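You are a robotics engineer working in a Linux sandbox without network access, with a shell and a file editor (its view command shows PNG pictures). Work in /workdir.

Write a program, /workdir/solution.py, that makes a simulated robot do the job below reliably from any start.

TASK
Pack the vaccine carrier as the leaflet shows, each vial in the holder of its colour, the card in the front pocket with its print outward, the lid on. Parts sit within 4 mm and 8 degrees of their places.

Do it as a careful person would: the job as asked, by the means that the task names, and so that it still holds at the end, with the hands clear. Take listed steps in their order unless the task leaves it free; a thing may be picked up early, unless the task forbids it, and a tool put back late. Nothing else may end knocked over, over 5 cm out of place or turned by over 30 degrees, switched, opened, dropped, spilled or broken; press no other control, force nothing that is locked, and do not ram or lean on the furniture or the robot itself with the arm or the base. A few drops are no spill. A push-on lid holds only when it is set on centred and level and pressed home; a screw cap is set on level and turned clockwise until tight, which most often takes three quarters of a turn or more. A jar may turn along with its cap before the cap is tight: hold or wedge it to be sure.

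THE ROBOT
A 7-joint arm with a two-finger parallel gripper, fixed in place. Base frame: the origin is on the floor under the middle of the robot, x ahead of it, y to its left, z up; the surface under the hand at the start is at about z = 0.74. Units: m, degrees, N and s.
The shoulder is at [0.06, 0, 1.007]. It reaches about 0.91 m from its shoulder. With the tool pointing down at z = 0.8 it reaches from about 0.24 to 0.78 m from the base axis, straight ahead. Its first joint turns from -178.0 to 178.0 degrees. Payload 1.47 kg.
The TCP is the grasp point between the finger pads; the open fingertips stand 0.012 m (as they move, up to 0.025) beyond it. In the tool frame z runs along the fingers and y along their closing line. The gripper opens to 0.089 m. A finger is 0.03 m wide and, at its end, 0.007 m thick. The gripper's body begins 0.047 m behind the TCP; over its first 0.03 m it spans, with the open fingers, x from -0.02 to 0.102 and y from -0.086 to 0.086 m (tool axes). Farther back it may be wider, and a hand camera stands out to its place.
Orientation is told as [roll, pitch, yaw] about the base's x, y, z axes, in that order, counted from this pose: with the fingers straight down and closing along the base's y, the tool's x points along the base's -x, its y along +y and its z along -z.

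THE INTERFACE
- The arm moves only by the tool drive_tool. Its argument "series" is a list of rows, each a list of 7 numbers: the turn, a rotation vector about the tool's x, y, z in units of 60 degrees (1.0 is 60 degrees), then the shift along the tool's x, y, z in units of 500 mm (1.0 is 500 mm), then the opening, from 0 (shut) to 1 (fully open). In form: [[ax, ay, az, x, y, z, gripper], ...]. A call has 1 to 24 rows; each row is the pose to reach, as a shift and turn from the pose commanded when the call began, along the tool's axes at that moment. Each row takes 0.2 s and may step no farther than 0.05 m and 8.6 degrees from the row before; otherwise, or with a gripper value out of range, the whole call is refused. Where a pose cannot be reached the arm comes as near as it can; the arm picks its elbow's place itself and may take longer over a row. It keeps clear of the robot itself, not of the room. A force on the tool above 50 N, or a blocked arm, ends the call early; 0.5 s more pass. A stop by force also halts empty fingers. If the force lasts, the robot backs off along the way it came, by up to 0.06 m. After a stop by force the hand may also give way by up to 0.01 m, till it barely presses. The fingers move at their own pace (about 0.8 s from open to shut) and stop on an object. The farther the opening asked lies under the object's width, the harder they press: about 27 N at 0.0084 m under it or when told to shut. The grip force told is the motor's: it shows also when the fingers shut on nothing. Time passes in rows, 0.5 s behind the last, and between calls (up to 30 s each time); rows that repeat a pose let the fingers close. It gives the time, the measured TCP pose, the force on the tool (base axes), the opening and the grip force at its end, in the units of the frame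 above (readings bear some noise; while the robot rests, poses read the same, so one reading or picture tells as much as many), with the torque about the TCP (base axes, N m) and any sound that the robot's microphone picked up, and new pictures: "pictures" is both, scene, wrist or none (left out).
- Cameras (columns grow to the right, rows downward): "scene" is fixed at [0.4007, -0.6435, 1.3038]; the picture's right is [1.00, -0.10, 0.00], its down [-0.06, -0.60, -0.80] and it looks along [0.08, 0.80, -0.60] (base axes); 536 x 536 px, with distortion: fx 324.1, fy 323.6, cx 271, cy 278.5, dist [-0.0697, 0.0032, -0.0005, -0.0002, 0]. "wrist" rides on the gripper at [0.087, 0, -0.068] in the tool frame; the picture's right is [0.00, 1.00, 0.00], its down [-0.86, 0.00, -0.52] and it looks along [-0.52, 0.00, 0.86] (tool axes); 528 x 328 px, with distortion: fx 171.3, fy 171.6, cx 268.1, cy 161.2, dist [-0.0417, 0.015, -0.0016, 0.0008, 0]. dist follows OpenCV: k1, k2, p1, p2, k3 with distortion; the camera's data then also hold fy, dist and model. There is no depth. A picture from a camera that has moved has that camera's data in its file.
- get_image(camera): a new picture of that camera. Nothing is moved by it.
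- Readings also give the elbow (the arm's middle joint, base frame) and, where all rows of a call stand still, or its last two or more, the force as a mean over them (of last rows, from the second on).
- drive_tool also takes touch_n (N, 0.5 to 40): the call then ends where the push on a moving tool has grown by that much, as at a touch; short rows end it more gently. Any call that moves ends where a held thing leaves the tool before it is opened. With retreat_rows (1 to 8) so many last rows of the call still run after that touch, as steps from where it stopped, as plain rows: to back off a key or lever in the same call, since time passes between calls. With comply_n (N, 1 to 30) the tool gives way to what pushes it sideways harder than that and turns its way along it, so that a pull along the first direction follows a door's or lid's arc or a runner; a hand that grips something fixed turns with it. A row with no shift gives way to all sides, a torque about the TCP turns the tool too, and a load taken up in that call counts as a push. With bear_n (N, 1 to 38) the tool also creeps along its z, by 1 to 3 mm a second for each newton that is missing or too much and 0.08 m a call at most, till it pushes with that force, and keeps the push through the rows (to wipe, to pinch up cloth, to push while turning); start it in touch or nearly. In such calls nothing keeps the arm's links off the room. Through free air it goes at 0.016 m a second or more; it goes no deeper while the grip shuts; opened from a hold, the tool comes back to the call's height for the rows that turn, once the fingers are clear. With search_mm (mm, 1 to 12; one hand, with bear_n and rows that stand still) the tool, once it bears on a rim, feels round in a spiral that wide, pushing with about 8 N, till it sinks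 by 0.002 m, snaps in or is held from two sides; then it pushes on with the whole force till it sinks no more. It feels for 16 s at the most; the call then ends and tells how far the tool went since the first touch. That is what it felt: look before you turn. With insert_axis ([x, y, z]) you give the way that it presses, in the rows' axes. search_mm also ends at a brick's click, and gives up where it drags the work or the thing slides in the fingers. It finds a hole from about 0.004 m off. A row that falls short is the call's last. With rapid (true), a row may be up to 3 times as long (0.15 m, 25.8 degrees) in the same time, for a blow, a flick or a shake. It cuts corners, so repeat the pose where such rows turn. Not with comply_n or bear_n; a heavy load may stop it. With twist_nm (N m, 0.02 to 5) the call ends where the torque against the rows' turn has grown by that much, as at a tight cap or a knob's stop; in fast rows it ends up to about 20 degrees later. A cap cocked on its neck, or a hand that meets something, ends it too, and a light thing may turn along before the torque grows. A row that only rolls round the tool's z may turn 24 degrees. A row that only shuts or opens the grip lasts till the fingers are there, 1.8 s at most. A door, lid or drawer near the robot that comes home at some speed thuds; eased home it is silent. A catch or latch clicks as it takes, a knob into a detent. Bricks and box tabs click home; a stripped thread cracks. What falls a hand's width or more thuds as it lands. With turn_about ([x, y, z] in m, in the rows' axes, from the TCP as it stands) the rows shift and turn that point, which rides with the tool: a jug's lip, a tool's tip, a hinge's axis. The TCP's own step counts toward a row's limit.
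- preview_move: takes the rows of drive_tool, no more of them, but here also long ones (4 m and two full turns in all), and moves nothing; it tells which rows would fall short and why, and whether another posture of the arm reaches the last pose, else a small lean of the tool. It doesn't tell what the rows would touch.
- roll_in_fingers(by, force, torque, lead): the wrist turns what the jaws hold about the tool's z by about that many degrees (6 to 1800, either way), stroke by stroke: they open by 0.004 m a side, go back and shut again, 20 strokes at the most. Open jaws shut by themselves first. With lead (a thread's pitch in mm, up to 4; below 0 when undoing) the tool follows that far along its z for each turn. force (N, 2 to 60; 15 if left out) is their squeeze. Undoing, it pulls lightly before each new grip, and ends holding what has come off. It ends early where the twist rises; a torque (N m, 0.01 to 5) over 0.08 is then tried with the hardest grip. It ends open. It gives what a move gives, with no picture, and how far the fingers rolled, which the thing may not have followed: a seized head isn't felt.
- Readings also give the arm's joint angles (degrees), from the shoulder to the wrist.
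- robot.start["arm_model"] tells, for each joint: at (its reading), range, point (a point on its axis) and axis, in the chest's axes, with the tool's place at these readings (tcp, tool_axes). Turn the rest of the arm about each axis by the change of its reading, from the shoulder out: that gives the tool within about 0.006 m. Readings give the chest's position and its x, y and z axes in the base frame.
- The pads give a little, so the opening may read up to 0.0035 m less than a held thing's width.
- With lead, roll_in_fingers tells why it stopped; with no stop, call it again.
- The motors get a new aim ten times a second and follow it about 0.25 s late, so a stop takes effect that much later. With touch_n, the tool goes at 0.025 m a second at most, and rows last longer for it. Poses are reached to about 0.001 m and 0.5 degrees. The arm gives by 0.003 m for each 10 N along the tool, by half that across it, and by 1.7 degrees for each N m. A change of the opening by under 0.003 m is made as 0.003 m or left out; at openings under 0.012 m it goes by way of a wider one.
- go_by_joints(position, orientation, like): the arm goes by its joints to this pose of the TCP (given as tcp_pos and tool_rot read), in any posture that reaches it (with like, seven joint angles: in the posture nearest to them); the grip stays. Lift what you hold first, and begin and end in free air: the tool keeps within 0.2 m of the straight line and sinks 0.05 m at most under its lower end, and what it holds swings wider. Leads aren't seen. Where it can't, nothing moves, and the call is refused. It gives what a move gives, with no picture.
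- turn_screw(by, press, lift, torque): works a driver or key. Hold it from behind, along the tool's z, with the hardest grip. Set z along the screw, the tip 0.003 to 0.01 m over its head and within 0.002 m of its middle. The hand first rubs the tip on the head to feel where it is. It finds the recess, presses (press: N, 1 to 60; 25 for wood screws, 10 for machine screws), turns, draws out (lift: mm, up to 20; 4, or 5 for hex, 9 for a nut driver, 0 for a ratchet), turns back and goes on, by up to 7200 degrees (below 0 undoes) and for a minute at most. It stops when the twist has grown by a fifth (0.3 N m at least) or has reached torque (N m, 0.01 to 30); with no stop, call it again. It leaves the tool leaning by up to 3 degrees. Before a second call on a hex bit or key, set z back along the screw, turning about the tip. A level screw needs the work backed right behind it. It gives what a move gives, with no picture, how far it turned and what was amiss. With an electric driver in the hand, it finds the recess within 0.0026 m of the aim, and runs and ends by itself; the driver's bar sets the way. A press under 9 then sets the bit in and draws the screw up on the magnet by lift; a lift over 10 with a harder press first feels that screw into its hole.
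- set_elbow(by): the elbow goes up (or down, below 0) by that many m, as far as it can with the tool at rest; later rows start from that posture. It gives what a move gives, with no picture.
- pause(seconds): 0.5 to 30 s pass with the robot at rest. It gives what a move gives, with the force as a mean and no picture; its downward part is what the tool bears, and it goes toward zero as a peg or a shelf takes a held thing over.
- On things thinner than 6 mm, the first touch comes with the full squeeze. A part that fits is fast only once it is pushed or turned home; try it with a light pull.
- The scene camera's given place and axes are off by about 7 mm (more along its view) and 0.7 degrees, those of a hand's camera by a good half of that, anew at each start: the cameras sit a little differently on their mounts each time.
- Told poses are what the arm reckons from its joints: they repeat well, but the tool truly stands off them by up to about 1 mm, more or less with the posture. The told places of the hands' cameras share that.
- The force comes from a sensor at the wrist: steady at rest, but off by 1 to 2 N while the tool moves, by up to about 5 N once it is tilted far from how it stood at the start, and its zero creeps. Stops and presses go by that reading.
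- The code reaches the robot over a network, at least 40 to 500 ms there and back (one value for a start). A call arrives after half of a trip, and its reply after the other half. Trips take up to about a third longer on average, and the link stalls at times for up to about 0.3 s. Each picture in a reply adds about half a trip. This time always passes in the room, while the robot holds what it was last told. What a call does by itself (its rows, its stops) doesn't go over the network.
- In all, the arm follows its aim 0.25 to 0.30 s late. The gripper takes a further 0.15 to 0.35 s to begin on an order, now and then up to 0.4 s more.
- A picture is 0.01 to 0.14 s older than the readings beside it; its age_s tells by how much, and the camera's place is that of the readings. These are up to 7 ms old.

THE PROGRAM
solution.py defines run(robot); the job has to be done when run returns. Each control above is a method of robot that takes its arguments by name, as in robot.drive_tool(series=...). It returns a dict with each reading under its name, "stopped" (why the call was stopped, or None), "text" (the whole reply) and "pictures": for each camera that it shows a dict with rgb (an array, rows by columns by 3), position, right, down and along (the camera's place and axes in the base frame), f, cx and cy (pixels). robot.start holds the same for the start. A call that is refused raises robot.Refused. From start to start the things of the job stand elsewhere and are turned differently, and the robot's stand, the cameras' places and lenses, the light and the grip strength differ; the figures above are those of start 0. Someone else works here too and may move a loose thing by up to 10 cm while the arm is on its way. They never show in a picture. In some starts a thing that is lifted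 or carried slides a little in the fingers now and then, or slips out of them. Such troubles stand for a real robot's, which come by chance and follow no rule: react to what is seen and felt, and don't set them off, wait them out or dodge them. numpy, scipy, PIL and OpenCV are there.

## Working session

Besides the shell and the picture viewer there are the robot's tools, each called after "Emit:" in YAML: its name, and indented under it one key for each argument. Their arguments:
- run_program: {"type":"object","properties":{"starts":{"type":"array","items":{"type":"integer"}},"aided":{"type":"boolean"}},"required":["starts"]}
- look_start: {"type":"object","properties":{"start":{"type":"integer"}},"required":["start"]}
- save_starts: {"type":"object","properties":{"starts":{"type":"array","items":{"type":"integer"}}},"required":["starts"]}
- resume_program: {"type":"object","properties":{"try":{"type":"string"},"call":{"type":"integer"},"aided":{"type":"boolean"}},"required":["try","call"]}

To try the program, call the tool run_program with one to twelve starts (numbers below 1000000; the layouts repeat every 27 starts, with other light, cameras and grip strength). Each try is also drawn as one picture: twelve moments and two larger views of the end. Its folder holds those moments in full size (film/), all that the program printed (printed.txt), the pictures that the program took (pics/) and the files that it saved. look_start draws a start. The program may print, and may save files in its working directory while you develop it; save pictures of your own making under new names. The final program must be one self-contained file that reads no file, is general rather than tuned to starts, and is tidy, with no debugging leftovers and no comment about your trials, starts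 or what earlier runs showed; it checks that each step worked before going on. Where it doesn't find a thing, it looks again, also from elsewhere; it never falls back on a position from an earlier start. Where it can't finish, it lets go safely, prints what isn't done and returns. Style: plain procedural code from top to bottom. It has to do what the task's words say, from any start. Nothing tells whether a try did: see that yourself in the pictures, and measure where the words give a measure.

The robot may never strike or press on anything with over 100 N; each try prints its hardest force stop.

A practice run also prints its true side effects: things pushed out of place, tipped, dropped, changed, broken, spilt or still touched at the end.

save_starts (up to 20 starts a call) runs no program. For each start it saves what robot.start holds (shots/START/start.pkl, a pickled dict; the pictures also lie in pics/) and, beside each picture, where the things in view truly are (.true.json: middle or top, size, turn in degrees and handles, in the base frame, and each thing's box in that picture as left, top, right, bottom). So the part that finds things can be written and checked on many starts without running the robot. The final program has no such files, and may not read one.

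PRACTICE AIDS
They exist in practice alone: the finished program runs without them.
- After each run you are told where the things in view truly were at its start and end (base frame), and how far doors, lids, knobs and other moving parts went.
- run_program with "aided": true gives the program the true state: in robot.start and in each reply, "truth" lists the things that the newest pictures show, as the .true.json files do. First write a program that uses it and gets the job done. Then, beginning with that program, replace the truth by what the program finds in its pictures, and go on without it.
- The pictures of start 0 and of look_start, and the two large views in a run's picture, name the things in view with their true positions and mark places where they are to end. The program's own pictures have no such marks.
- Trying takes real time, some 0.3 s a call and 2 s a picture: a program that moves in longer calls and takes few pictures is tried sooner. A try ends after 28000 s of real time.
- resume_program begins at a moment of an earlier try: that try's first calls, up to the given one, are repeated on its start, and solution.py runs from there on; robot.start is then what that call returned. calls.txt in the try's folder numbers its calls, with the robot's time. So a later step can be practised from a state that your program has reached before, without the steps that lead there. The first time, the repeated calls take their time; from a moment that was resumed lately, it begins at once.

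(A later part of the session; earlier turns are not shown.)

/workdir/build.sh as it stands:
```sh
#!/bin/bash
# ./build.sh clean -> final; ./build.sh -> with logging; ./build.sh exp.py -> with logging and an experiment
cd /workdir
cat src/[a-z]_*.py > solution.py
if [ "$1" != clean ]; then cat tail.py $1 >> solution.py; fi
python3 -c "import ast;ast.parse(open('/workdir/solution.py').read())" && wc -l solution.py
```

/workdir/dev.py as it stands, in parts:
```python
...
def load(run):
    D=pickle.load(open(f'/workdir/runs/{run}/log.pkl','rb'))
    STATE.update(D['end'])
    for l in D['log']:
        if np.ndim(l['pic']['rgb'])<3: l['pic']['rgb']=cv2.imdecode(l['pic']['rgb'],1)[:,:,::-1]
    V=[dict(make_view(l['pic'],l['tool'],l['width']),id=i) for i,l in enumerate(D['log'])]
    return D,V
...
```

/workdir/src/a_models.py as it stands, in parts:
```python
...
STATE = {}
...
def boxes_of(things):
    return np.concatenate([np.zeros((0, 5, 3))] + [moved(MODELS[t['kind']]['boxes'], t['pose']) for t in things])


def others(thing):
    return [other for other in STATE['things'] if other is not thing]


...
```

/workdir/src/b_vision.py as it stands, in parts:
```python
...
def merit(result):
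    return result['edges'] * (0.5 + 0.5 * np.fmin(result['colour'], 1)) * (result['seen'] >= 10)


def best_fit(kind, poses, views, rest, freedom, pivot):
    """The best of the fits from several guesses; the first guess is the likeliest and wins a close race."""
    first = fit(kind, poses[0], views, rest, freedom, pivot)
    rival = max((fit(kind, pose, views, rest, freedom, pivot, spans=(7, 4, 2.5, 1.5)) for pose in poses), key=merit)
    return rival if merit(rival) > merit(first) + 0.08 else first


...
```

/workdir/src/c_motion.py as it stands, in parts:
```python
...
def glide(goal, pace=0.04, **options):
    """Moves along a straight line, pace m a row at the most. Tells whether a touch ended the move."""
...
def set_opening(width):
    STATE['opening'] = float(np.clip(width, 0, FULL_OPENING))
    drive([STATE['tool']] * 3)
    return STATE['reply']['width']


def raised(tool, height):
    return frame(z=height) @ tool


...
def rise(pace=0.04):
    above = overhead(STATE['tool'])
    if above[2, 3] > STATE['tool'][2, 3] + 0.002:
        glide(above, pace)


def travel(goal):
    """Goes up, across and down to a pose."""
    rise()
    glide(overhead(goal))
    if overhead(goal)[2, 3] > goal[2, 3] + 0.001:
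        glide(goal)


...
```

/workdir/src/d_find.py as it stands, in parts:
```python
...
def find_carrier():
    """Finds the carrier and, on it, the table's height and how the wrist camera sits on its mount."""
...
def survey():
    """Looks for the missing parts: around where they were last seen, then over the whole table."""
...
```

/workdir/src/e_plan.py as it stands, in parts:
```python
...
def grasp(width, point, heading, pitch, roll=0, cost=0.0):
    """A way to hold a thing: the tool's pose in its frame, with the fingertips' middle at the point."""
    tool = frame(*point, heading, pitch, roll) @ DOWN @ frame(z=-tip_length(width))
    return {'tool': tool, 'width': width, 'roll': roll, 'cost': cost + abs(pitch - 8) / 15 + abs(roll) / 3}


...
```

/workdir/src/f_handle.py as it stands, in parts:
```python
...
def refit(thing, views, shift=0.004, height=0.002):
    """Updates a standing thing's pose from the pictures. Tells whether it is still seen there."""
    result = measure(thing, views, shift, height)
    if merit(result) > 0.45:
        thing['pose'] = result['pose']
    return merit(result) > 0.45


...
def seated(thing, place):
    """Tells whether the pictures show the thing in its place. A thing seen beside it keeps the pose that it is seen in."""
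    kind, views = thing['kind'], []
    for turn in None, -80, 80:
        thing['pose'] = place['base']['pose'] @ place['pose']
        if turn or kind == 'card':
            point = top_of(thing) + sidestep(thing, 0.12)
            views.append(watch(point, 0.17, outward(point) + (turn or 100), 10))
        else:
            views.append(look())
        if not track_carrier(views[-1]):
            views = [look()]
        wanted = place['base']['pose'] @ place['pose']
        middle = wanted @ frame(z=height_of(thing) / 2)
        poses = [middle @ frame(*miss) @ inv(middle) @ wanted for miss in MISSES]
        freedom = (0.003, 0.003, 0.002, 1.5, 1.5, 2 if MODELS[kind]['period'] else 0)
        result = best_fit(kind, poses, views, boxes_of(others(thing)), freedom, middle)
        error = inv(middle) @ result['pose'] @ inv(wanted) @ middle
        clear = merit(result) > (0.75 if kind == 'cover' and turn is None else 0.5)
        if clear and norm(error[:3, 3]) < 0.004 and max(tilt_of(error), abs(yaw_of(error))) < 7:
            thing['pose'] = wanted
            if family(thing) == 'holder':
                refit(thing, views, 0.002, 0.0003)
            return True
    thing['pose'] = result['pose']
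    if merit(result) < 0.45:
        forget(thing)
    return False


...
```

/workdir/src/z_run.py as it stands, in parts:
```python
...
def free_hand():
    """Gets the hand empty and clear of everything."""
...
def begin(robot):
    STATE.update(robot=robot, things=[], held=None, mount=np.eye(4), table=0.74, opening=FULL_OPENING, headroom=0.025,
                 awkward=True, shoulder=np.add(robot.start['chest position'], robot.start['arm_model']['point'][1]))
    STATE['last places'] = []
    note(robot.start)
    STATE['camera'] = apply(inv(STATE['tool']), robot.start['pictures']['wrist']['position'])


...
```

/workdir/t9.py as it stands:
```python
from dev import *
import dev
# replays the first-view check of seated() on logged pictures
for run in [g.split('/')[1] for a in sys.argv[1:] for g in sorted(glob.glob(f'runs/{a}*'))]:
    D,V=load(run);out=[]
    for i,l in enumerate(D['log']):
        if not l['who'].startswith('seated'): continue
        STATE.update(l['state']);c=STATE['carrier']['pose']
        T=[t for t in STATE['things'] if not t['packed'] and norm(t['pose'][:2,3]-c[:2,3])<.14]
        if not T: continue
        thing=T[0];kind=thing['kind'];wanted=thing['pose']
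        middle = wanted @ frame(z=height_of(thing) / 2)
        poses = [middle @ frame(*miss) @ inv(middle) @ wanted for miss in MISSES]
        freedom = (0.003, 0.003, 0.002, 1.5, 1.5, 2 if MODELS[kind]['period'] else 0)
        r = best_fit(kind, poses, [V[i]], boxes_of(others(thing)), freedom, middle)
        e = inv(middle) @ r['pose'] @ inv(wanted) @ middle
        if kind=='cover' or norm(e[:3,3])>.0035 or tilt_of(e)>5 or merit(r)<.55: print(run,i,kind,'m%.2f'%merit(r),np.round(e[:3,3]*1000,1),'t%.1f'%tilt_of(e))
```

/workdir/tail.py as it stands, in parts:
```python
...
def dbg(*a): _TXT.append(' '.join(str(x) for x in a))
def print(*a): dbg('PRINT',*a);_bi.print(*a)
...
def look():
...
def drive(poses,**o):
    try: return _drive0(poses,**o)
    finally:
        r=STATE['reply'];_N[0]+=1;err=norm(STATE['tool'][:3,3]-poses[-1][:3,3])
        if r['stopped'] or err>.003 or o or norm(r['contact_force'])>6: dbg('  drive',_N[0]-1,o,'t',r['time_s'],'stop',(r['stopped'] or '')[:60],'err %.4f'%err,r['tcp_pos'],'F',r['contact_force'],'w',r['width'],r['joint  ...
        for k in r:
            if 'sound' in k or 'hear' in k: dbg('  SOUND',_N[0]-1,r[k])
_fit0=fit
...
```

```bash
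cd /workdir && sed -i 's/merit(first) + 0.08/merit(first) + 0.17/' src/b_vision.py && python3 t9.py 016 015 009; grep -h "SEATED pack" runs/016_start10/dbg.txt
```

```text
016_start10 74 pack m0.84 [-2.4 -0.2 -3.2] t0.4
016_start10 78 pack m0.81 [-3. -0. -4.] t0.6
016_start10 82 cover m0.86 [ 6.9 -1.1  1.3] t5.3
016_start21 93 cover m0.86 [ 6.7 -1.1  1.4] t4.9
016_start5 81 cover m0.94 [ 1.5 -0.2 -0.6] t0.3
016_start6 81 cover m0.97 [-7.4  0.5  1.9] t5.5
016_start8 89 cover m0.91 [6.6 0.8 0.9] t5.3
SEATED pack True true-wanted [0.0, 0.5, -0.4] tilt 0
SEATED pack True true-wanted [0.5, 1.0, -0.4] tilt 0
SEATED pack True true-wanted [-0.4, -0.4, -0.4] tilt 0
SEATED pack True true-wanted [-1.5, 0.7, -0.4] tilt 0
```

```bash
cd /workdir && sed -i 's/if clear and norm(error\[:3, 3\]) < 0.004/if clear and abs(error[:3, 3]).max() < 0.004/' src/f_handle.py && ./build.sh && python3 -m pyflakes solution.py 2>/dev/null | head
```

```text
1223 solution.py
```

Emit:
run_program:
  starts: [9,10,21,11,13,14]
  aided: true

```text
start 9: the program ran to its end; ended at 1056 s after 529 calls; force stops 0; side effects: foam cover is still touched; picture: runs/017_start9/film.png
truly, at the start (base frame, m): vaccine carrier middle [0.678, 0.049, 0.814], turned -87.0 degrees; coolant pack middle [0.572, -0.185, 0.799], turned -90.0 degrees; coolant pack middle [0.634, -0.185, 0.799], turned -90.0 degrees; coolant pack middle [0.696, -0.185, 0.799], turned -90.0 degrees; coolant pack middle [0.758, -0.185, 0.799], turned -90.0 degrees; green vial holder middle [0.584, 0.437, 0.758], turned -92.0 degrees; green-capped vial middle [0.531, 0.491, 0.767], turned -122.0 degrees; green-capped vial middle [0.527, 0.38, 0.767], turned -97.0 degrees; green-capped vial middle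 [0.526, 0.343, 0.767], turned -72.0 degrees; green-capped vial middle [0.523, 0.269, 0.767], turned -47.0 degrees; orange vial holder middle [0.579, 0.281, 0.758], turned -92.0 degrees; orange-capped vial middle [0.53, 0.454, 0.767], turned -122.0 degrees; orange-capped vial middle [0.529, 0.417, 0.767], turned -97.0 degrees; orange-capped vial middle [0.525, 0.306, 0.767], turned -72.0 degrees; orange-capped vial middle [0.522, 0.232, 0.767], turned -47.0 degrees; carrier thermometer middle [0.613, -0.305, 0.769], turned -90.0 degrees
truly, at the end (base frame, m): vaccine carrier middle [0.678, 0.049, 0.814], turned -87.0 degrees; coolant pack middle [0.596, 0.044, 0.815], turned -87.0 degrees; coolant pack middle [0.677, 0.135, 0.815], turned 3.0 degrees; coolant pack middle [0.768, 0.053, 0.815], turned -87.0 degrees; green-capped vial middle [0.646, 0.062, 0.812], turned 145.0 degrees; orange vial holder middle [0.716, 0.049, 0.799], turned -87.0 degrees; orange-capped vial middle [0.714, 0.095, 0.812], turned -180.0 degrees; orange-capped vial middle [0.716, 0.065, 0.812], turned -98.0 degrees; orange-capped vial middle [0.716, 0.034, 0.812], turned 110.0 degrees; carrier thermometer middle [0.681, 0.049, 0.81], turned -88.0 degrees; foam cover middle [0.418, 0.08, 1.056], turned -78.0 degrees; record card middle [0.565, -0.365, 0.799], turned -90.0 degrees; carrier lid middle [0.764, 0.342, 0.773], turned -90.0 degrees
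Setback: the cover is not between the fingers as it should be.
Setback: the cover is not between the fingers as it should be.
Setback: the cover slipped out of the fingers.
Setback: no cover is to be seen.
Setback: no cover is to be seen.
Setback: no cover is to be seen.
Setback: no cover is to be seen.
Not done: cover, card, lid.
END cpu 33 time 1056.1 calls 530 pics 129

start 10: the program ran to its end; ended at 1106 s after 544 calls; force stops 0; side effects: foam cover on the floor; picture: runs/017_start10/film.png
truly, at the start (base frame, m): vaccine carrier middle [0.644, 0.189, 0.814], turned -90.0 degrees; coolant pack middle [0.522, -0.035, 0.799], turned -90.0 degrees; coolant pack middle [0.584, -0.035, 0.799], turned -90.0 degrees; coolant pack middle [0.646, -0.035, 0.799], turned -90.0 degrees; coolant pack middle [0.708, -0.035, 0.799], turned -90.0 degrees; green vial holder middle [0.542, 0.571, 0.758], turned -90.0 degrees; green-capped vial middle [0.487, 0.623, 0.767], turned -120.0 degrees; green-capped vial middle [0.487, 0.512, 0.767], turned -95.0 degrees; green-capped vial middle [0.486, 0.475, 0.767], turned -70.0 degrees; green-capped vial middle [0.486, 0.401, 0.767], turned -45.0 degrees; orange vial holder middle [0.541, 0.415, 0.758], turned -90.0 degrees; orange-capped vial middle [0.487, 0.586, 0.767], turned -120.0 degrees; orange-capped vial middle [0.487, 0.549, 0.767], turned -95.0 degrees; orange-capped vial middle [0.486, 0.438, 0.767], turned -70.0 degrees; orange-capped vial middle [0.485, 0.364, 0.767], turned -45.0 degrees; carrier thermometer middle [0.511, -0.135, 0.769], turned 170.0 degrees
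truly, at the end (base frame, m): vaccine carrier middle [0.644, 0.189, 0.814], turned -90.0 degrees; coolant pack middle [0.562, 0.191, 0.815], turned -91.0 degrees; coolant pack middle [0.647, 0.104, 0.815], turned 180.0 degrees; coolant pack middle [0.648, 0.276, 0.815], turned 0.0 degrees; coolant pack middle [0.733, 0.189, 0.815], turned -91.0 degrees; green vial holder middle [0.613, 0.19, 0.799], turned -90.0 degrees; green-capped vial middle [0.613, 0.236, 0.812], turned -91.0 degrees; green-capped vial middle [0.612, 0.206, 0.812], turned -71.0 degrees; green-capped vial middle [0.613, 0.174, 0.812], turned -41.0 degrees; green-capped vial middle [0.612, 0.143, 0.812], turned -16.0 degrees; orange vial holder middle [0.684, 0.19, 0.799], turned -90.0 degrees; orange-capped vial middle [0.684, 0.236, 0.812], turned -91.0 degrees; orange-capped vial middle [0.683, 0.206, 0.812], turned -97.0 degrees; orange-capped vial middle [0.684, 0.174, 0.812], turned -71.0 degrees; orange-capped vial middle [0.684, 0.144, 0.812], turned 165.0 degrees; carrier thermometer middle [0.648, 0.19, 0.81], turned -91.0 degrees
Setback: the pack slipped out of the fingers.
Setback: the cover slipped out of the fingers.
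Setback: no cover is to be seen.
Setback: no cover is to be seen.
Setback: the arm fell short of its goal.
Setback: no cover is to be seen.
Setback: the arm fell short of its goal.
Setback: no cover is to be seen.
Not done: cover, card, lid.
END cpu 34 time 1106.2 calls 545 pics 140

start 21: the program ran to its end; ended at 1058 s after 556 calls; force stops 0; side effects: foam cover on the floor; picture: runs/017_start21/film.png
truly, at the start (base frame, m): vaccine carrier middle [0.597, 0.099, 0.814], turned -93.0 degrees; coolant pack middle [0.522, -0.135, 0.799], turned -90.0 degrees; coolant pack middle [0.584, -0.135, 0.799], turned -90.0 degrees; coolant pack middle [0.646, -0.135, 0.799], turned -90.0 degrees; coolant pack middle [0.708, -0.135, 0.799], turned -90.0 degrees; green vial holder middle [0.532, 0.488, 0.758], turned -90.0 degrees; green-capped vial middle [0.477, 0.54, 0.767], turned -120.0 degrees; green-capped vial middle [0.477, 0.429, 0.767], turned -95.0 degrees; green-capped vial middle [0.477, 0.392, 0.767], turned -70.0 degrees; green-capped vial middle [0.477, 0.318, 0.767], turned -45.0 degrees; orange vial holder middle [0.532, 0.332, 0.758], turned -90.0 degrees; orange-capped vial middle [0.477, 0.503, 0.767], turned -120.0 degrees; orange-capped vial middle [0.477, 0.466, 0.767], turned -95.0 degrees; orange-capped vial middle [0.477, 0.355, 0.767], turned -70.0 degrees; orange-capped vial middle [0.477, 0.281, 0.767], turned -45.0 degrees; carrier thermometer middle [0.563, -0.255, 0.769], turned -90.0 degrees
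truly, at the end (base frame, m): vaccine carrier middle [0.597, 0.099, 0.814], turned -93.0 degrees; coolant pack middle [0.515, 0.105, 0.815], turned -93.0 degrees; coolant pack middle [0.597, 0.013, 0.815], turned 177.0 degrees; coolant pack middle [0.605, 0.184, 0.815], turned -3.0 degrees; coolant pack middle [0.687, 0.095, 0.815], turned -93.0 degrees; green vial holder middle [0.564, 0.1, 0.799], turned -94.0 degrees; green-capped vial middle [0.568, 0.147, 0.812], turned 175.0 degrees; green-capped vial middle [0.566, 0.115, 0.812], turned -69.0 degrees; green-capped vial middle [0.563, 0.085, 0.812], turned -45.0 degrees; green-capped vial middle [0.561, 0.053, 0.812], turned -20.0 degrees; orange vial holder middle [0.636, 0.096, 0.799], turned -93.0 degrees; orange-capped vial middle [0.639, 0.143, 0.812], turned 146.0 degrees; orange-capped vial middle [0.637, 0.111, 0.812], turned -101.0 degrees; orange-capped vial middle [0.635, 0.08, 0.812], turned -75.0 degrees; orange-capped vial middle [0.633, 0.049, 0.812], turned 11.0 degrees; carrier thermometer middle [0.601, 0.099, 0.81], turned 87.0 degrees
Setback: the cover is not between the fingers as it should be.
Setback: the cover slipped out of the fingers.
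Setback: no cover is to be seen.
Setback: no cover is to be seen.
Setback: no cover is to be seen.
Setback: no cover is to be seen.
Setback: no cover is to be seen.
Not done: cover, card, lid.
END cpu 41 time 1057.7 calls 557 pics 141

start 11: the program ran to its end; ended at 1194 s after 632 calls; force stops 0; side effects: none; picture: runs/017_start11/film.png
truly, at the start (base frame, m): vaccine carrier middle [0.713, 0.146, 0.814], turned -91.0 degrees; coolant pack middle [0.572, -0.085, 0.799], turned -90.0 degrees; coolant pack middle [0.634, -0.085, 0.799], turned -90.0 degrees; coolant pack middle [0.696, -0.085, 0.799], turned -90.0 degrees; coolant pack middle [0.758, -0.085, 0.799], turned -90.0 degrees; green vial holder middle [0.592, 0.558, 0.758], turned -90.0 degrees; green-capped vial middle [0.536, 0.61, 0.767], turned -120.0 degrees; green-capped vial middle [0.537, 0.499, 0.767], turned -95.0 degrees; green-capped vial middle [0.537, 0.462, 0.767], turned -70.0 degrees; green-capped vial middle [0.537, 0.388, 0.767], turned -45.0 degrees; orange vial holder middle [0.592, 0.402, 0.758], turned -90.0 degrees; orange-capped vial middle [0.537, 0.573, 0.767], turned -120.0 degrees; orange-capped vial middle [0.537, 0.536, 0.767], turned -95.0 degrees; orange-capped vial middle [0.537, 0.425, 0.767], turned -70.0 degrees; orange-capped vial middle [0.537, 0.351, 0.767], turned -45.0 degrees; carrier thermometer middle [0.584, -0.188, 0.769], turned -11.0 degrees
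truly, at the end (base frame, m): vaccine carrier middle [0.713, 0.146, 0.814], turned -91.0 degrees; coolant pack middle [0.719, 0.231, 0.815], turned -1.0 degrees; coolant pack middle [0.803, 0.144, 0.815], turned -91.0 degrees; orange-capped vial middle [0.753, 0.191, 0.812], turned 178.0 degrees; orange-capped vial middle [0.752, 0.16, 0.812], turned 171.0 degrees; carrier thermometer middle [0.717, 0.146, 0.81], turned 88.0 degrees; foam cover middle [0.678, -0.182, 0.76], turned -91.0 degrees; record card middle [0.565, -0.265, 0.799], turned -90.0 degrees; carrier lid middle [0.77, 0.44, 0.773], turned -90.0 degrees
Setback: the thermometer does not go into its place.
Setback: the pack slipped out of the fingers.
Setback: the cover is not between the fingers as it should be.
Setback: the cover slipped out of the fingers.
Setback: the cover is not between the fingers as it should be.
Setback: the cover is not between the fingers as it should be.
Setback: the cover is not where it was.
Setback: the cover is not between the fingers as it should be.
Setback: the cover is not between the fingers as it should be.
Not done: cover, card, lid.
END cpu 21 time 1193.4 calls 633 pics 133

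start 13: the program ran to its end; ended at 1089 s after 482 calls; force stops 0; side effects: foam cover is still touched; picture: runs/017_start13/film.png
truly, at the start (base frame, m): vaccine carrier middle [0.603, 0.094, 0.814], turned -88.0 degrees; coolant pack middle [0.472, -0.135, 0.799], turned -90.0 degrees; coolant pack middle [0.534, -0.135, 0.799], turned -90.0 degrees; coolant pack middle [0.596, -0.135, 0.799], turned -90.0 degrees; coolant pack middle [0.658, -0.135, 0.799], turned -90.0 degrees; green vial holder middle [0.482, 0.488, 0.758], turned -90.0 degrees; green-capped vial middle [0.427, 0.54, 0.767], turned -120.0 degrees; green-capped vial middle [0.427, 0.429, 0.767], turned -95.0 degrees; green-capped vial middle [0.427, 0.392, 0.767], turned -70.0 degrees; green-capped vial middle [0.427, 0.318, 0.767], turned -45.0 degrees; orange vial holder middle [0.482, 0.332, 0.758], turned -90.0 degrees; orange-capped vial middle [0.427, 0.503, 0.767], turned -120.0 degrees; orange-capped vial middle [0.427, 0.466, 0.767], turned -95.0 degrees; orange-capped vial middle [0.427, 0.355, 0.767], turned -70.0 degrees; orange-capped vial middle [0.427, 0.281, 0.767], turned -45.0 degrees; carrier thermometer middle [0.505, -0.243, 0.769], turned -47.0 degrees
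truly, at the end (base frame, m): vaccine carrier middle [0.603, 0.094, 0.814], turned -88.0 degrees; coolant pack middle [0.52, 0.092, 0.815], turned -88.0 degrees; coolant pack middle [0.609, 0.009, 0.815], turned -178.0 degrees; coolant pack middle [0.603, 0.18, 0.815], turned 2.0 degrees; coolant pack middle [0.692, 0.097, 0.815], turned -88.0 degrees; green vial holder middle [0.571, 0.094, 0.799], turned -88.0 degrees; green-capped vial middle [0.569, 0.141, 0.812], turned -178.0 degrees; green-capped vial middle [0.571, 0.109, 0.812], turned -62.0 degrees; green-capped vial middle [0.572, 0.079, 0.812], turned 142.0 degrees; green-capped vial middle [0.573, 0.047, 0.812], turned -13.0 degrees; orange-capped vial middle [0.639, 0.141, 0.812], turned 152.0 degrees; orange-capped vial middle [0.642, 0.11, 0.812], turned -94.0 degrees; carrier thermometer middle [0.606, 0.095, 0.81], turned -88.0 degrees; foam cover middle [0.417, 0.08, 1.044], turned -78.0 degrees; record card middle [0.465, -0.315, 0.799], turned -90.0 degrees; carrier lid middle [0.67, 0.39, 0.773], turned -90.0 degrees
Setback: the orange holder slipped out of the fingers.
Setback: the cover is not between the fingers as it should be.
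Setback: the cover is not between the fingers as it should be.
Setback: the cover slipped out of the fingers.
Setback: there is no room to grip the cover.
Setback: there is no room to grip the cover.
Setback: there is no room to grip the cover.
Setback: there is no room to grip the cover.
Not done: cover, card, lid.
END cpu 17 time 1089.2 calls 483 pics 103

start 14: the program ran to its end; ended at 1024 s after 531 calls; force stops 0; side effects: none; picture: runs/017_start14/film.png
truly, at the start (base frame, m): vaccine carrier middle [0.605, 0.1, 0.814], turned -90.0 degrees; coolant pack middle [0.472, -0.135, 0.799], turned -90.0 degrees; coolant pack middle [0.534, -0.135, 0.799], turned -90.0 degrees; coolant pack middle [0.596, -0.135, 0.799], turned -90.0 degrees; coolant pack middle [0.658, -0.135, 0.799], turned -90.0 degrees; green vial holder middle [0.487, 0.5, 0.758], turned -92.0 degrees; green-capped vial middle [0.434, 0.554, 0.767], turned -122.0 degrees; green-capped vial middle [0.43, 0.443, 0.767], turned -97.0 degrees; green-capped vial middle [0.429, 0.406, 0.767], turned -72.0 degrees; green-capped vial middle [0.426, 0.332, 0.767], turned -47.0 degrees; orange vial holder middle [0.482, 0.344, 0.758], turned -92.0 degrees; orange-capped vial middle [0.433, 0.517, 0.767], turned -122.0 degrees; orange-capped vial middle [0.432, 0.48, 0.767], turned -97.0 degrees; orange-capped vial middle [0.428, 0.369, 0.767], turned -72.0 degrees; orange-capped vial middle [0.425, 0.295, 0.767], turned -47.0 degrees; carrier thermometer middle [0.514, -0.275, 0.769], turned 69.0 degrees
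truly, at the end (base frame, m): vaccine carrier middle [0.605, 0.1, 0.814], turned -90.0 degrees; coolant pack middle [0.523, 0.101, 0.815], turned -90.0 degrees; coolant pack middle [0.61, 0.014, 0.815], turned -180.0 degrees; coolant pack middle [0.608, 0.186, 0.815], turned 0.0 degrees; coolant pack middle [0.695, 0.101, 0.815], turned -89.0 degrees; green vial holder middle [0.573, 0.1, 0.799], turned -90.0 degrees; green-capped vial middle [0.573, 0.147, 0.812], turned 177.0 degrees; green-capped vial middle [0.572, 0.116, 0.812], turned -67.0 degrees; green-capped vial middle [0.573, 0.084, 0.812], turned -43.0 degrees; green-capped vial middle [0.573, 0.054, 0.812], turned -17.0 degrees; orange vial holder middle [0.644, 0.1, 0.799], turned -90.0 degrees; orange-capped vial middle [0.644, 0.146, 0.812], turned 147.0 degrees; orange-capped vial middle [0.645, 0.115, 0.812], turned -100.0 degrees; orange-capped vial middle [0.645, 0.084, 0.812], turned -72.0 degrees; orange-capped vial middle [0.643, 0.053, 0.812], turned -137.0 degrees; carrier thermometer middle [0.61, 0.101, 0.81], turned 90.0 degrees
Setback: the cover is not between the fingers as it should be.
Setback: the cover is not between the fingers as it should be.
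Setback: the cover is not between the fingers as it should be.
Setback: the cover is not between the fingers as it should be.
Setback: the cover slipped out of the fingers.
Setback: the cover is not between the fingers as it should be.
Setback: the cover is not between the fingers as it should be.
Not done: cover, card, lid.
END cpu 15 time 1024.4 calls 532 pics 112
```

```bash
cd /workdir && for s in 10 21 14; do n=$(grep -n "PLAN cover" runs/017_start$s/dbg.txt | head -1 | cut -d: -f1); sed -n "$((n)),$((n+45))p" runs/017_start$s/dbg.txt | grep -E "drive|Setback|PICKED|measure_hold" | cut -c1-190 | head -9; echo; done; cat > t8.py <<'E'
import pickle
for s in 9,10,13,21:
    D=pickle.load(open(f'/workdir/runs/017_start{s}/log.pkl','rb'))
    print(s,[(i,l['width'],round(l['state']['opening'],4)) for i,l in enumerate(D['log']) if l['width']>.05 and i>70][:12])
E
python3 t8.py
```

```text
  drive 416 {'touch_n': 4} t 800.6 stop  err 0.0002 [0.6668, -0.1948, 0.7843] F [-0.6, 0.0, 0.2] w 0.0731 
  drive 417 {} t 803.2 stop stopped in row 3: the held thing left the tool; the commande err 0.0002 [0.6666, -0.1948, 0.7844] F [-0.7, -0.1, 0.8] w 0.0573 
PRINT Setback: the cover slipped out of the fingers.
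PRINT Setback: no cover is to be seen.
  drive 459 {} t 903.6 stop stopped in row 14: the held thing left the tool; the command err 0.1093 [0.4357, -0.1102, 1.0286] F [-0.5, -0.2, 0.1] w 0.0552 
PRINT Setback: no cover is to be seen.
  drive 466 {} t 922.6 stop  err 0.0040 [0.4028, -0.0927, 1.0234] F [-0.3, -0.2, 0.2] w 0.0552 [55.7, -46.7, -46.8, 132.2, -42.6, 86.2, 99.0]

  drive 426 {'touch_n': 4} t 763.5 stop  err 0.0011 [0.6659, -0.2938, 0.7835] F [-0.6, -0.4, -0.1] w 0.0728 
PRINT Setback: the cover is not between the fingers as it should be.
  drive 446 {'touch_n': 4} t 799.6 stop  err 0.0004 [0.6685, -0.293, 0.7832] F [-0.3, -0.6, -0.2] w 0.0733 
  drive 447 {} t 802.2 stop stopped in row 3: the held thing left the tool; the commande err 0.0005 [0.6682, -0.2929, 0.7836] F [-0.4, 0.0, -0.6] w 0.058 
PRINT Setback: the cover slipped out of the fingers.
PRINT Setback: no cover is to be seen.

  drive 407 {'touch_n': 4} t 785.2 stop  err 0.0012 [0.6169, -0.2957, 0.785] F [-0.2, 0.3, 0.0] w 0.0733 
PRINT Setback: the cover is not between the fingers as it should be.
  drive 427 {'touch_n': 4} t 822.6 stop  err 0.0008 [0.6167, -0.2958, 0.7845] F [-0.5, 0.3, 0.0] w 0.0736 
PRINT Setback: the cover is not between the fingers as it should be.
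  drive 447 {'touch_n': 4} t 860.6 stop  err 0.0002 [0.6168, -0.2954, 0.7841] F [-0.6, 0.2, 0.2] w 0.0733 
  drive 448 {} t 863.3 stop stopped in row 3: the held thing left the tool; the commande err 0.0004 [0.6164, -0.2953, 0.7842] F [-0.8, 0.4, -0.1] w 0.0653 
PRINT Setback: the cover is not between the fingers as it should be.
  drive 467 {'touch_n': 4} t 899.1 stop  err 0.0010 [0.6171, -0.2954, 0.7852] F [-0.9, 0.1, -0.2] w 0.0736 
PRINT Setback: the cover is not between the fingers as it should be.

9 [(79, 0.0728, 0.074), (80, 0.0736, 0.074), (81, 0.0736, 0.074), (82, 0.0736, 0.074), (83, 0.0736, 0.074), (84, 0.0736, 0.074), (85, 0.0732, 0.074), (86, 0.0732, 0.074), (87, 0.0732, 0.074), (88, 0.0732, 0.074), (89, 0.0732, 0.074), (90, 0.0552, 0.056)]
10 [(84, 0.0731, 0.074), (85, 0.0557, 0.056), (86, 0.0557, 0.056), (87, 0.0557, 0.056), (88, 0.0557, 0.056), (89, 0.0557, 0.056), (90, 0.0557, 0.056), (91, 0.0557, 0.056), (92, 0.0557, 0.056), (93, 0.0557, 0.056), (94, 0.0557, 0.056), (95, 0.0557, 0.056)]
13 [(85, 0.0732, 0.074), (86, 0.0732, 0.074), (87, 0.0732, 0.074), (88, 0.0732, 0.074), (89, 0.0732, 0.074), (90, 0.0732, 0.074), (91, 0.0732, 0.074), (92, 0.0732, 0.074), (93, 0.0732, 0.074), (94, 0.0732, 0.074), (95, 0.0732, 0.074), (96, 0.0556, 0.056)]
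21 [(87, 0.0728, 0.074), (88, 0.0733, 0.074), (89, 0.0733, 0.074), (90, 0.0733, 0.074), (91, 0.0733, 0.074), (92, 0.0733, 0.074), (93, 0.0551, 0.056), (94, 0.0551, 0.056), (95, 0.0551, 0.056), (96, 0.0551, 0.056), (97, 0.0551, 0.056), (98, 0.0551, 0.056)]
```

```bash
cd /workdir && cat > exp3.py <<'E'
def named(kind): return next(t for t in STATE['things'] if t['kind']==kind)
def experiment(robot):
    begin(robot);free_hand();find_carrier();survey();t=named('cover')
    def rep(tag,axis):
        r=STATE['reply'];s='%s w %.4f gf %.1f stop %s'%(tag,r['width'],r['gripper_force'],bool(r['stopped']))
        drive([STATE['tool']]*5);r=STATE['reply'];s+=' | later w %.4f gf %.1f stop %s'%(r['width'],r['gripper_force'],bool(r['stopped']))
        v=look();best=[]
        for k in np.arange(.6,1.03,.02):
            q=np.eye(4);q[axis,axis]=k;f=_fit0('cover',t['pose']@q,[v],boxes_of(others(t)),(.002,.002,.0003,0,0,1));best.append((round(merit(f),2),round(k,2)))
        dbg('GRIP',s,'scale',[(float(a),float(b)) for a,b in sorted(best)[-2:]])
    for axis,h,w,seq in (1,180,.060,(.057,.054,.051,.054,.057,.060,.074,.0555,.074)),(0,90,.018,(.017,.014,.017,.020,.032,.016,.032)):
        g=grasp(w,(0,0,.0187),h,10);set_opening(w+.014)
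        travel(raised(t['pose']@g['tool'],.035));refit(t,[look()]);glide(t['pose']@g['tool'],.003)
        for o in seq: set_opening(o);rep('%.4f'%o,axis)
        rise()
E
./build.sh exp3.py
```

```text
1238 solution.py
```

Emit:
run_program:
  starts: [10,4]
  aided: true

```text
start 10: the program ran to its end; ended at 148 s after 83 calls; force stops 0; side effects: none; picture: runs/018_start10/film.png
truly, at the start (base frame, m): vaccine carrier middle [0.644, 0.189, 0.814], turned -90.0 degrees; coolant pack middle [0.522, -0.035, 0.799], turned -90.0 degrees; coolant pack middle [0.584, -0.035, 0.799], turned -90.0 degrees; coolant pack middle [0.646, -0.035, 0.799], turned -90.0 degrees; coolant pack middle [0.708, -0.035, 0.799], turned -90.0 degrees; green vial holder middle [0.542, 0.571, 0.758], turned -90.0 degrees; green-capped vial middle [0.487, 0.623, 0.767], turned -120.0 degrees; green-capped vial middle [0.487, 0.512, 0.767], turned -95.0 degrees; green-capped vial middle [0.486, 0.475, 0.767], turned -70.0 degrees; green-capped vial middle [0.486, 0.401, 0.767], turned -45.0 degrees; orange vial holder middle [0.541, 0.415, 0.758], turned -90.0 degrees; orange-capped vial middle [0.487, 0.586, 0.767], turned -120.0 degrees; orange-capped vial middle [0.487, 0.549, 0.767], turned -95.0 degrees; orange-capped vial middle [0.486, 0.438, 0.767], turned -70.0 degrees; orange-capped vial middle [0.485, 0.364, 0.767], turned -45.0 degrees; carrier thermometer middle [0.511, -0.135, 0.769], turned 170.0 degrees
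truly, at the end (base frame, m): vaccine carrier middle [0.644, 0.189, 0.814], turned -90.0 degrees; coolant pack middle [0.522, -0.035, 0.799], turned -90.0 degrees; coolant pack middle [0.584, -0.035, 0.799], turned -90.0 degrees; coolant pack middle [0.646, -0.035, 0.799], turned -90.0 degrees; coolant pack middle [0.708, -0.035, 0.799], turned -90.0 degrees; green vial holder middle [0.542, 0.571, 0.758], turned -90.0 degrees; green-capped vial middle [0.487, 0.623, 0.767], turned -120.0 degrees; green-capped vial middle [0.487, 0.512, 0.767], turned -95.0 degrees; green-capped vial middle [0.486, 0.475, 0.767], turned -70.0 degrees; green-capped vial middle [0.486, 0.401, 0.767], turned -45.0 degrees; orange vial holder middle [0.541, 0.415, 0.758], turned -90.0 degrees; orange-capped vial middle [0.487, 0.586, 0.767], turned -120.0 degrees; orange-capped vial middle [0.487, 0.549, 0.767], turned -95.0 degrees; orange-capped vial middle [0.486, 0.438, 0.767], turned -70.0 degrees; orange-capped vial middle [0.485, 0.364, 0.767], turned -45.0 degrees; carrier thermometer middle [0.511, -0.135, 0.769], turned 170.0 degrees
END cpu 10 time 147.6 calls 84 pics 28

start 4: the program ran to its end; ended at 146 s after 83 calls; force stops 0; side effects: none; picture: runs/018_start4/film.png
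truly, at the start (base frame, m): vaccine carrier middle [0.572, 0.148, 0.814], turned -88.0 degrees; coolant pack middle [0.422, -0.085, 0.799], turned -90.0 degrees; coolant pack middle [0.484, -0.085, 0.799], turned -90.0 degrees; coolant pack middle [0.546, -0.085, 0.799], turned -90.0 degrees; coolant pack middle [0.608, -0.085, 0.799], turned -90.0 degrees; green vial holder middle [0.432, 0.538, 0.758], turned -90.0 degrees; green-capped vial middle [0.377, 0.59, 0.767], turned -120.0 degrees; green-capped vial middle [0.377, 0.479, 0.767], turned -95.0 degrees; green-capped vial middle [0.377, 0.442, 0.767], turned -70.0 degrees; green-capped vial middle [0.377, 0.368, 0.767], turned -45.0 degrees; orange vial holder middle [0.432, 0.382, 0.758], turned -90.0 degrees; orange-capped vial middle [0.377, 0.553, 0.767], turned -120.0 degrees; orange-capped vial middle [0.377, 0.516, 0.767], turned -95.0 degrees; orange-capped vial middle [0.377, 0.405, 0.767], turned -70.0 degrees; orange-capped vial middle [0.377, 0.331, 0.767], turned -45.0 degrees; carrier thermometer middle [0.463, -0.205, 0.769], turned -90.0 degrees
truly, at the end (base frame, m): vaccine carrier middle [0.572, 0.148, 0.814], turned -88.0 degrees; coolant pack middle [0.422, -0.085, 0.799], turned -90.0 degrees; coolant pack middle [0.484, -0.085, 0.799], turned -90.0 degrees; coolant pack middle [0.546, -0.085, 0.799], turned -90.0 degrees; coolant pack middle [0.608, -0.085, 0.799], turned -90.0 degrees; green vial holder middle [0.432, 0.538, 0.758], turned -90.0 degrees; green-capped vial middle [0.377, 0.442, 0.767], turned -70.0 degrees; green-capped vial middle [0.377, 0.368, 0.767], turned -45.0 degrees; orange vial holder middle [0.432, 0.382, 0.758], turned -90.0 degrees; orange-capped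 vial middle [0.377, 0.405, 0.767], turned -70.0 degrees; orange-capped vial middle [0.377, 0.331, 0.767], turned -45.0 degrees; carrier thermometer middle [0.463, -0.205, 0.769], turned -90.0 degrees; foam cover middle [0.571, -0.244, 0.76], turned -90.0 degrees; record card middle [0.415, -0.265, 0.799], turned -90.0 degrees; carrier lid middle [0.615, 0.427, 0.773], turned -177.0 degrees; coolant tray middle [0.515, -0.165, 0.757], turned -90.0 degrees
END cpu 10 time 146.3 calls 84 pics 28
```

```bash
cd /workdir && grep -h "GRIP" runs/018_start10/dbg.txt; echo; grep -h GRIP runs/018_start4/dbg.txt
```

```text
GRIP 0.0570 w 0.0564 gf 2.4 stop False | later w 0.0559 gf 1.4 stop False scale [(0.63, 0.92), (0.64, 0.96)]
GRIP 0.0540 w 0.0541 gf 2.1 stop False | later w 0.0541 gf 2.0 stop False scale [(0.68, 0.86), (0.78, 0.9)]
GRIP 0.0510 w 0.0513 gf 3.6 stop False | later w 0.0513 gf 3.3 stop False scale [(0.71, 0.82), (0.71, 0.84)]
GRIP 0.0540 w 0.0520 gf 21.5 stop False | later w 0.0529 gf 14.2 stop False scale [(0.68, 0.86), (0.69, 0.84)]
GRIP 0.0570 w 0.0568 gf 1.1 stop False | later w 0.0568 gf 1.3 stop False scale [(0.67, 0.96), (0.83, 0.94)]
GRIP 0.0600 w 0.0596 gf 0.2 stop False | later w 0.0600 gf 0.4 stop False scale [(0.64, 1.02), (0.72, 1.0)]
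GRIP 0.0740 w 0.0729 gf 0.1 stop False | later w 0.0729 gf 0.1 stop False scale [(0.65, 0.94), (0.78, 1.0)]
GRIP 0.0555 w 0.0552 gf 2.5 stop False | later w 0.0547 gf 2.4 stop False scale [(0.7, 1.0), (0.76, 0.9)]
GRIP 0.0740 w 0.0736 gf 0.1 stop False | later w 0.0736 gf 0.1 stop False scale [(0.61, 0.8), (0.81, 1.0)]
GRIP 0.0170 w 0.0177 gf 2.6 stop False | later w 0.0173 gf 1.0 stop False scale [(0.73, 0.96), (0.81, 0.94)]
GRIP 0.0140 w 0.0152 gf 6.1 stop False | later w 0.0147 gf 3.9 stop False scale [(0.6, 0.98), (0.8, 0.82)]
GRIP 0.0170 w 0.0177 gf 0.4 stop False | later w 0.0179 gf 0.8 stop False scale [(0.65, 0.98), (0.67, 1.0)]
GRIP 0.0200 w 0.0207 gf 0.0 stop False | later w 0.0207 gf 0.0 stop False scale [(0.58, 1.02), (0.72, 1.0)]
GRIP 0.0320 w 0.0315 gf 0.1 stop False | later w 0.0315 gf 0.2 stop False scale [(0.66, 1.02), (0.72, 1.0)]
GRIP 0.0160 w 0.0173 gf 2.9 stop False | later w 0.0163 gf 1.9 stop False scale [(0.73, 0.94), (0.83, 0.92)]
GRIP 0.0320 w 0.0313 gf 0.1 stop False | later w 0.0313 gf 0.1 stop False scale [(0.66, 1.02), (0.75, 1.0)]

GRIP 0.0570 w 0.0573 gf 1.3 stop False | later w 0.0568 gf 1.0 stop False scale [(0.77, 1.0), (0.8, 0.94)]
GRIP 0.0540 w 0.0545 gf 2.0 stop False | later w 0.0545 gf 2.3 stop False scale [(0.74, 0.96), (0.85, 0.9)]
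GRIP 0.0510 w 0.0520 gf 3.6 stop False | later w 0.0520 gf 3.2 stop False scale [(0.79, 1.02), (0.86, 0.86)]
GRIP 0.0540 w 0.0536 gf 9.8 stop False | later w 0.0568 gf 7.6 stop True scale [(0.81, 0.96), (0.82, 1.02)]
GRIP 0.0570 w 0.0573 gf 3.3 stop False | later w 0.0665 gf 0.1 stop True scale [(0.78, 0.96), (0.81, 1.02)]
GRIP 0.0600 w 0.0600 gf 0.1 stop False | later w 0.0600 gf 0.0 stop False scale [(0.77, 0.96), (0.77, 0.98)]
GRIP 0.0740 w 0.0731 gf 0.0 stop False | later w 0.0731 gf 0.2 stop False scale [(0.79, 0.98), (0.85, 1.0)]
GRIP 0.0555 w 0.0559 gf 1.8 stop False | later w 0.0557 gf 1.2 stop False scale [(0.84, 1.02), (0.85, 0.98)]
GRIP 0.0740 w 0.0736 gf 0.0 stop False | later w 0.0736 gf 0.1 stop False scale [(0.78, 0.98), (0.81, 1.0)]
GRIP 0.0170 w 0.0177 gf 2.2 stop False | later w 0.0173 gf 1.4 stop False scale [(0.81, 0.96), (0.85, 0.94)]
GRIP 0.0140 w 0.0161 gf 4.4 stop False | later w 0.0156 gf 3.2 stop False scale [(0.8, 0.86), (0.82, 0.84)]
GRIP 0.0170 w 0.0152 gf 3.4 stop False | later w 0.0152 gf 3.3 stop False scale [(0.69, 1.0), (0.78, 0.84)]
GRIP 0.0200 w 0.0200 gf 0.0 stop False | later w 0.0200 gf 0.1 stop False scale [(0.76, 1.0), (0.88, 0.98)]
GRIP 0.0320 w 0.0320 gf 0.1 stop False | later w 0.0320 gf 0.0 stop False scale [(0.69, 0.96), (0.88, 0.98)]
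GRIP 0.0160 w 0.0173 gf 2.1 stop False | later w 0.0248 gf 0.1 stop False scale [(0.71, 0.92), (0.83, 0.9)]
GRIP 0.0320 w 0.0313 gf 0.0 stop False | later w 0.0313 gf 0.0 stop False scale [(0.7, 1.0), (0.86, 0.98)]
```

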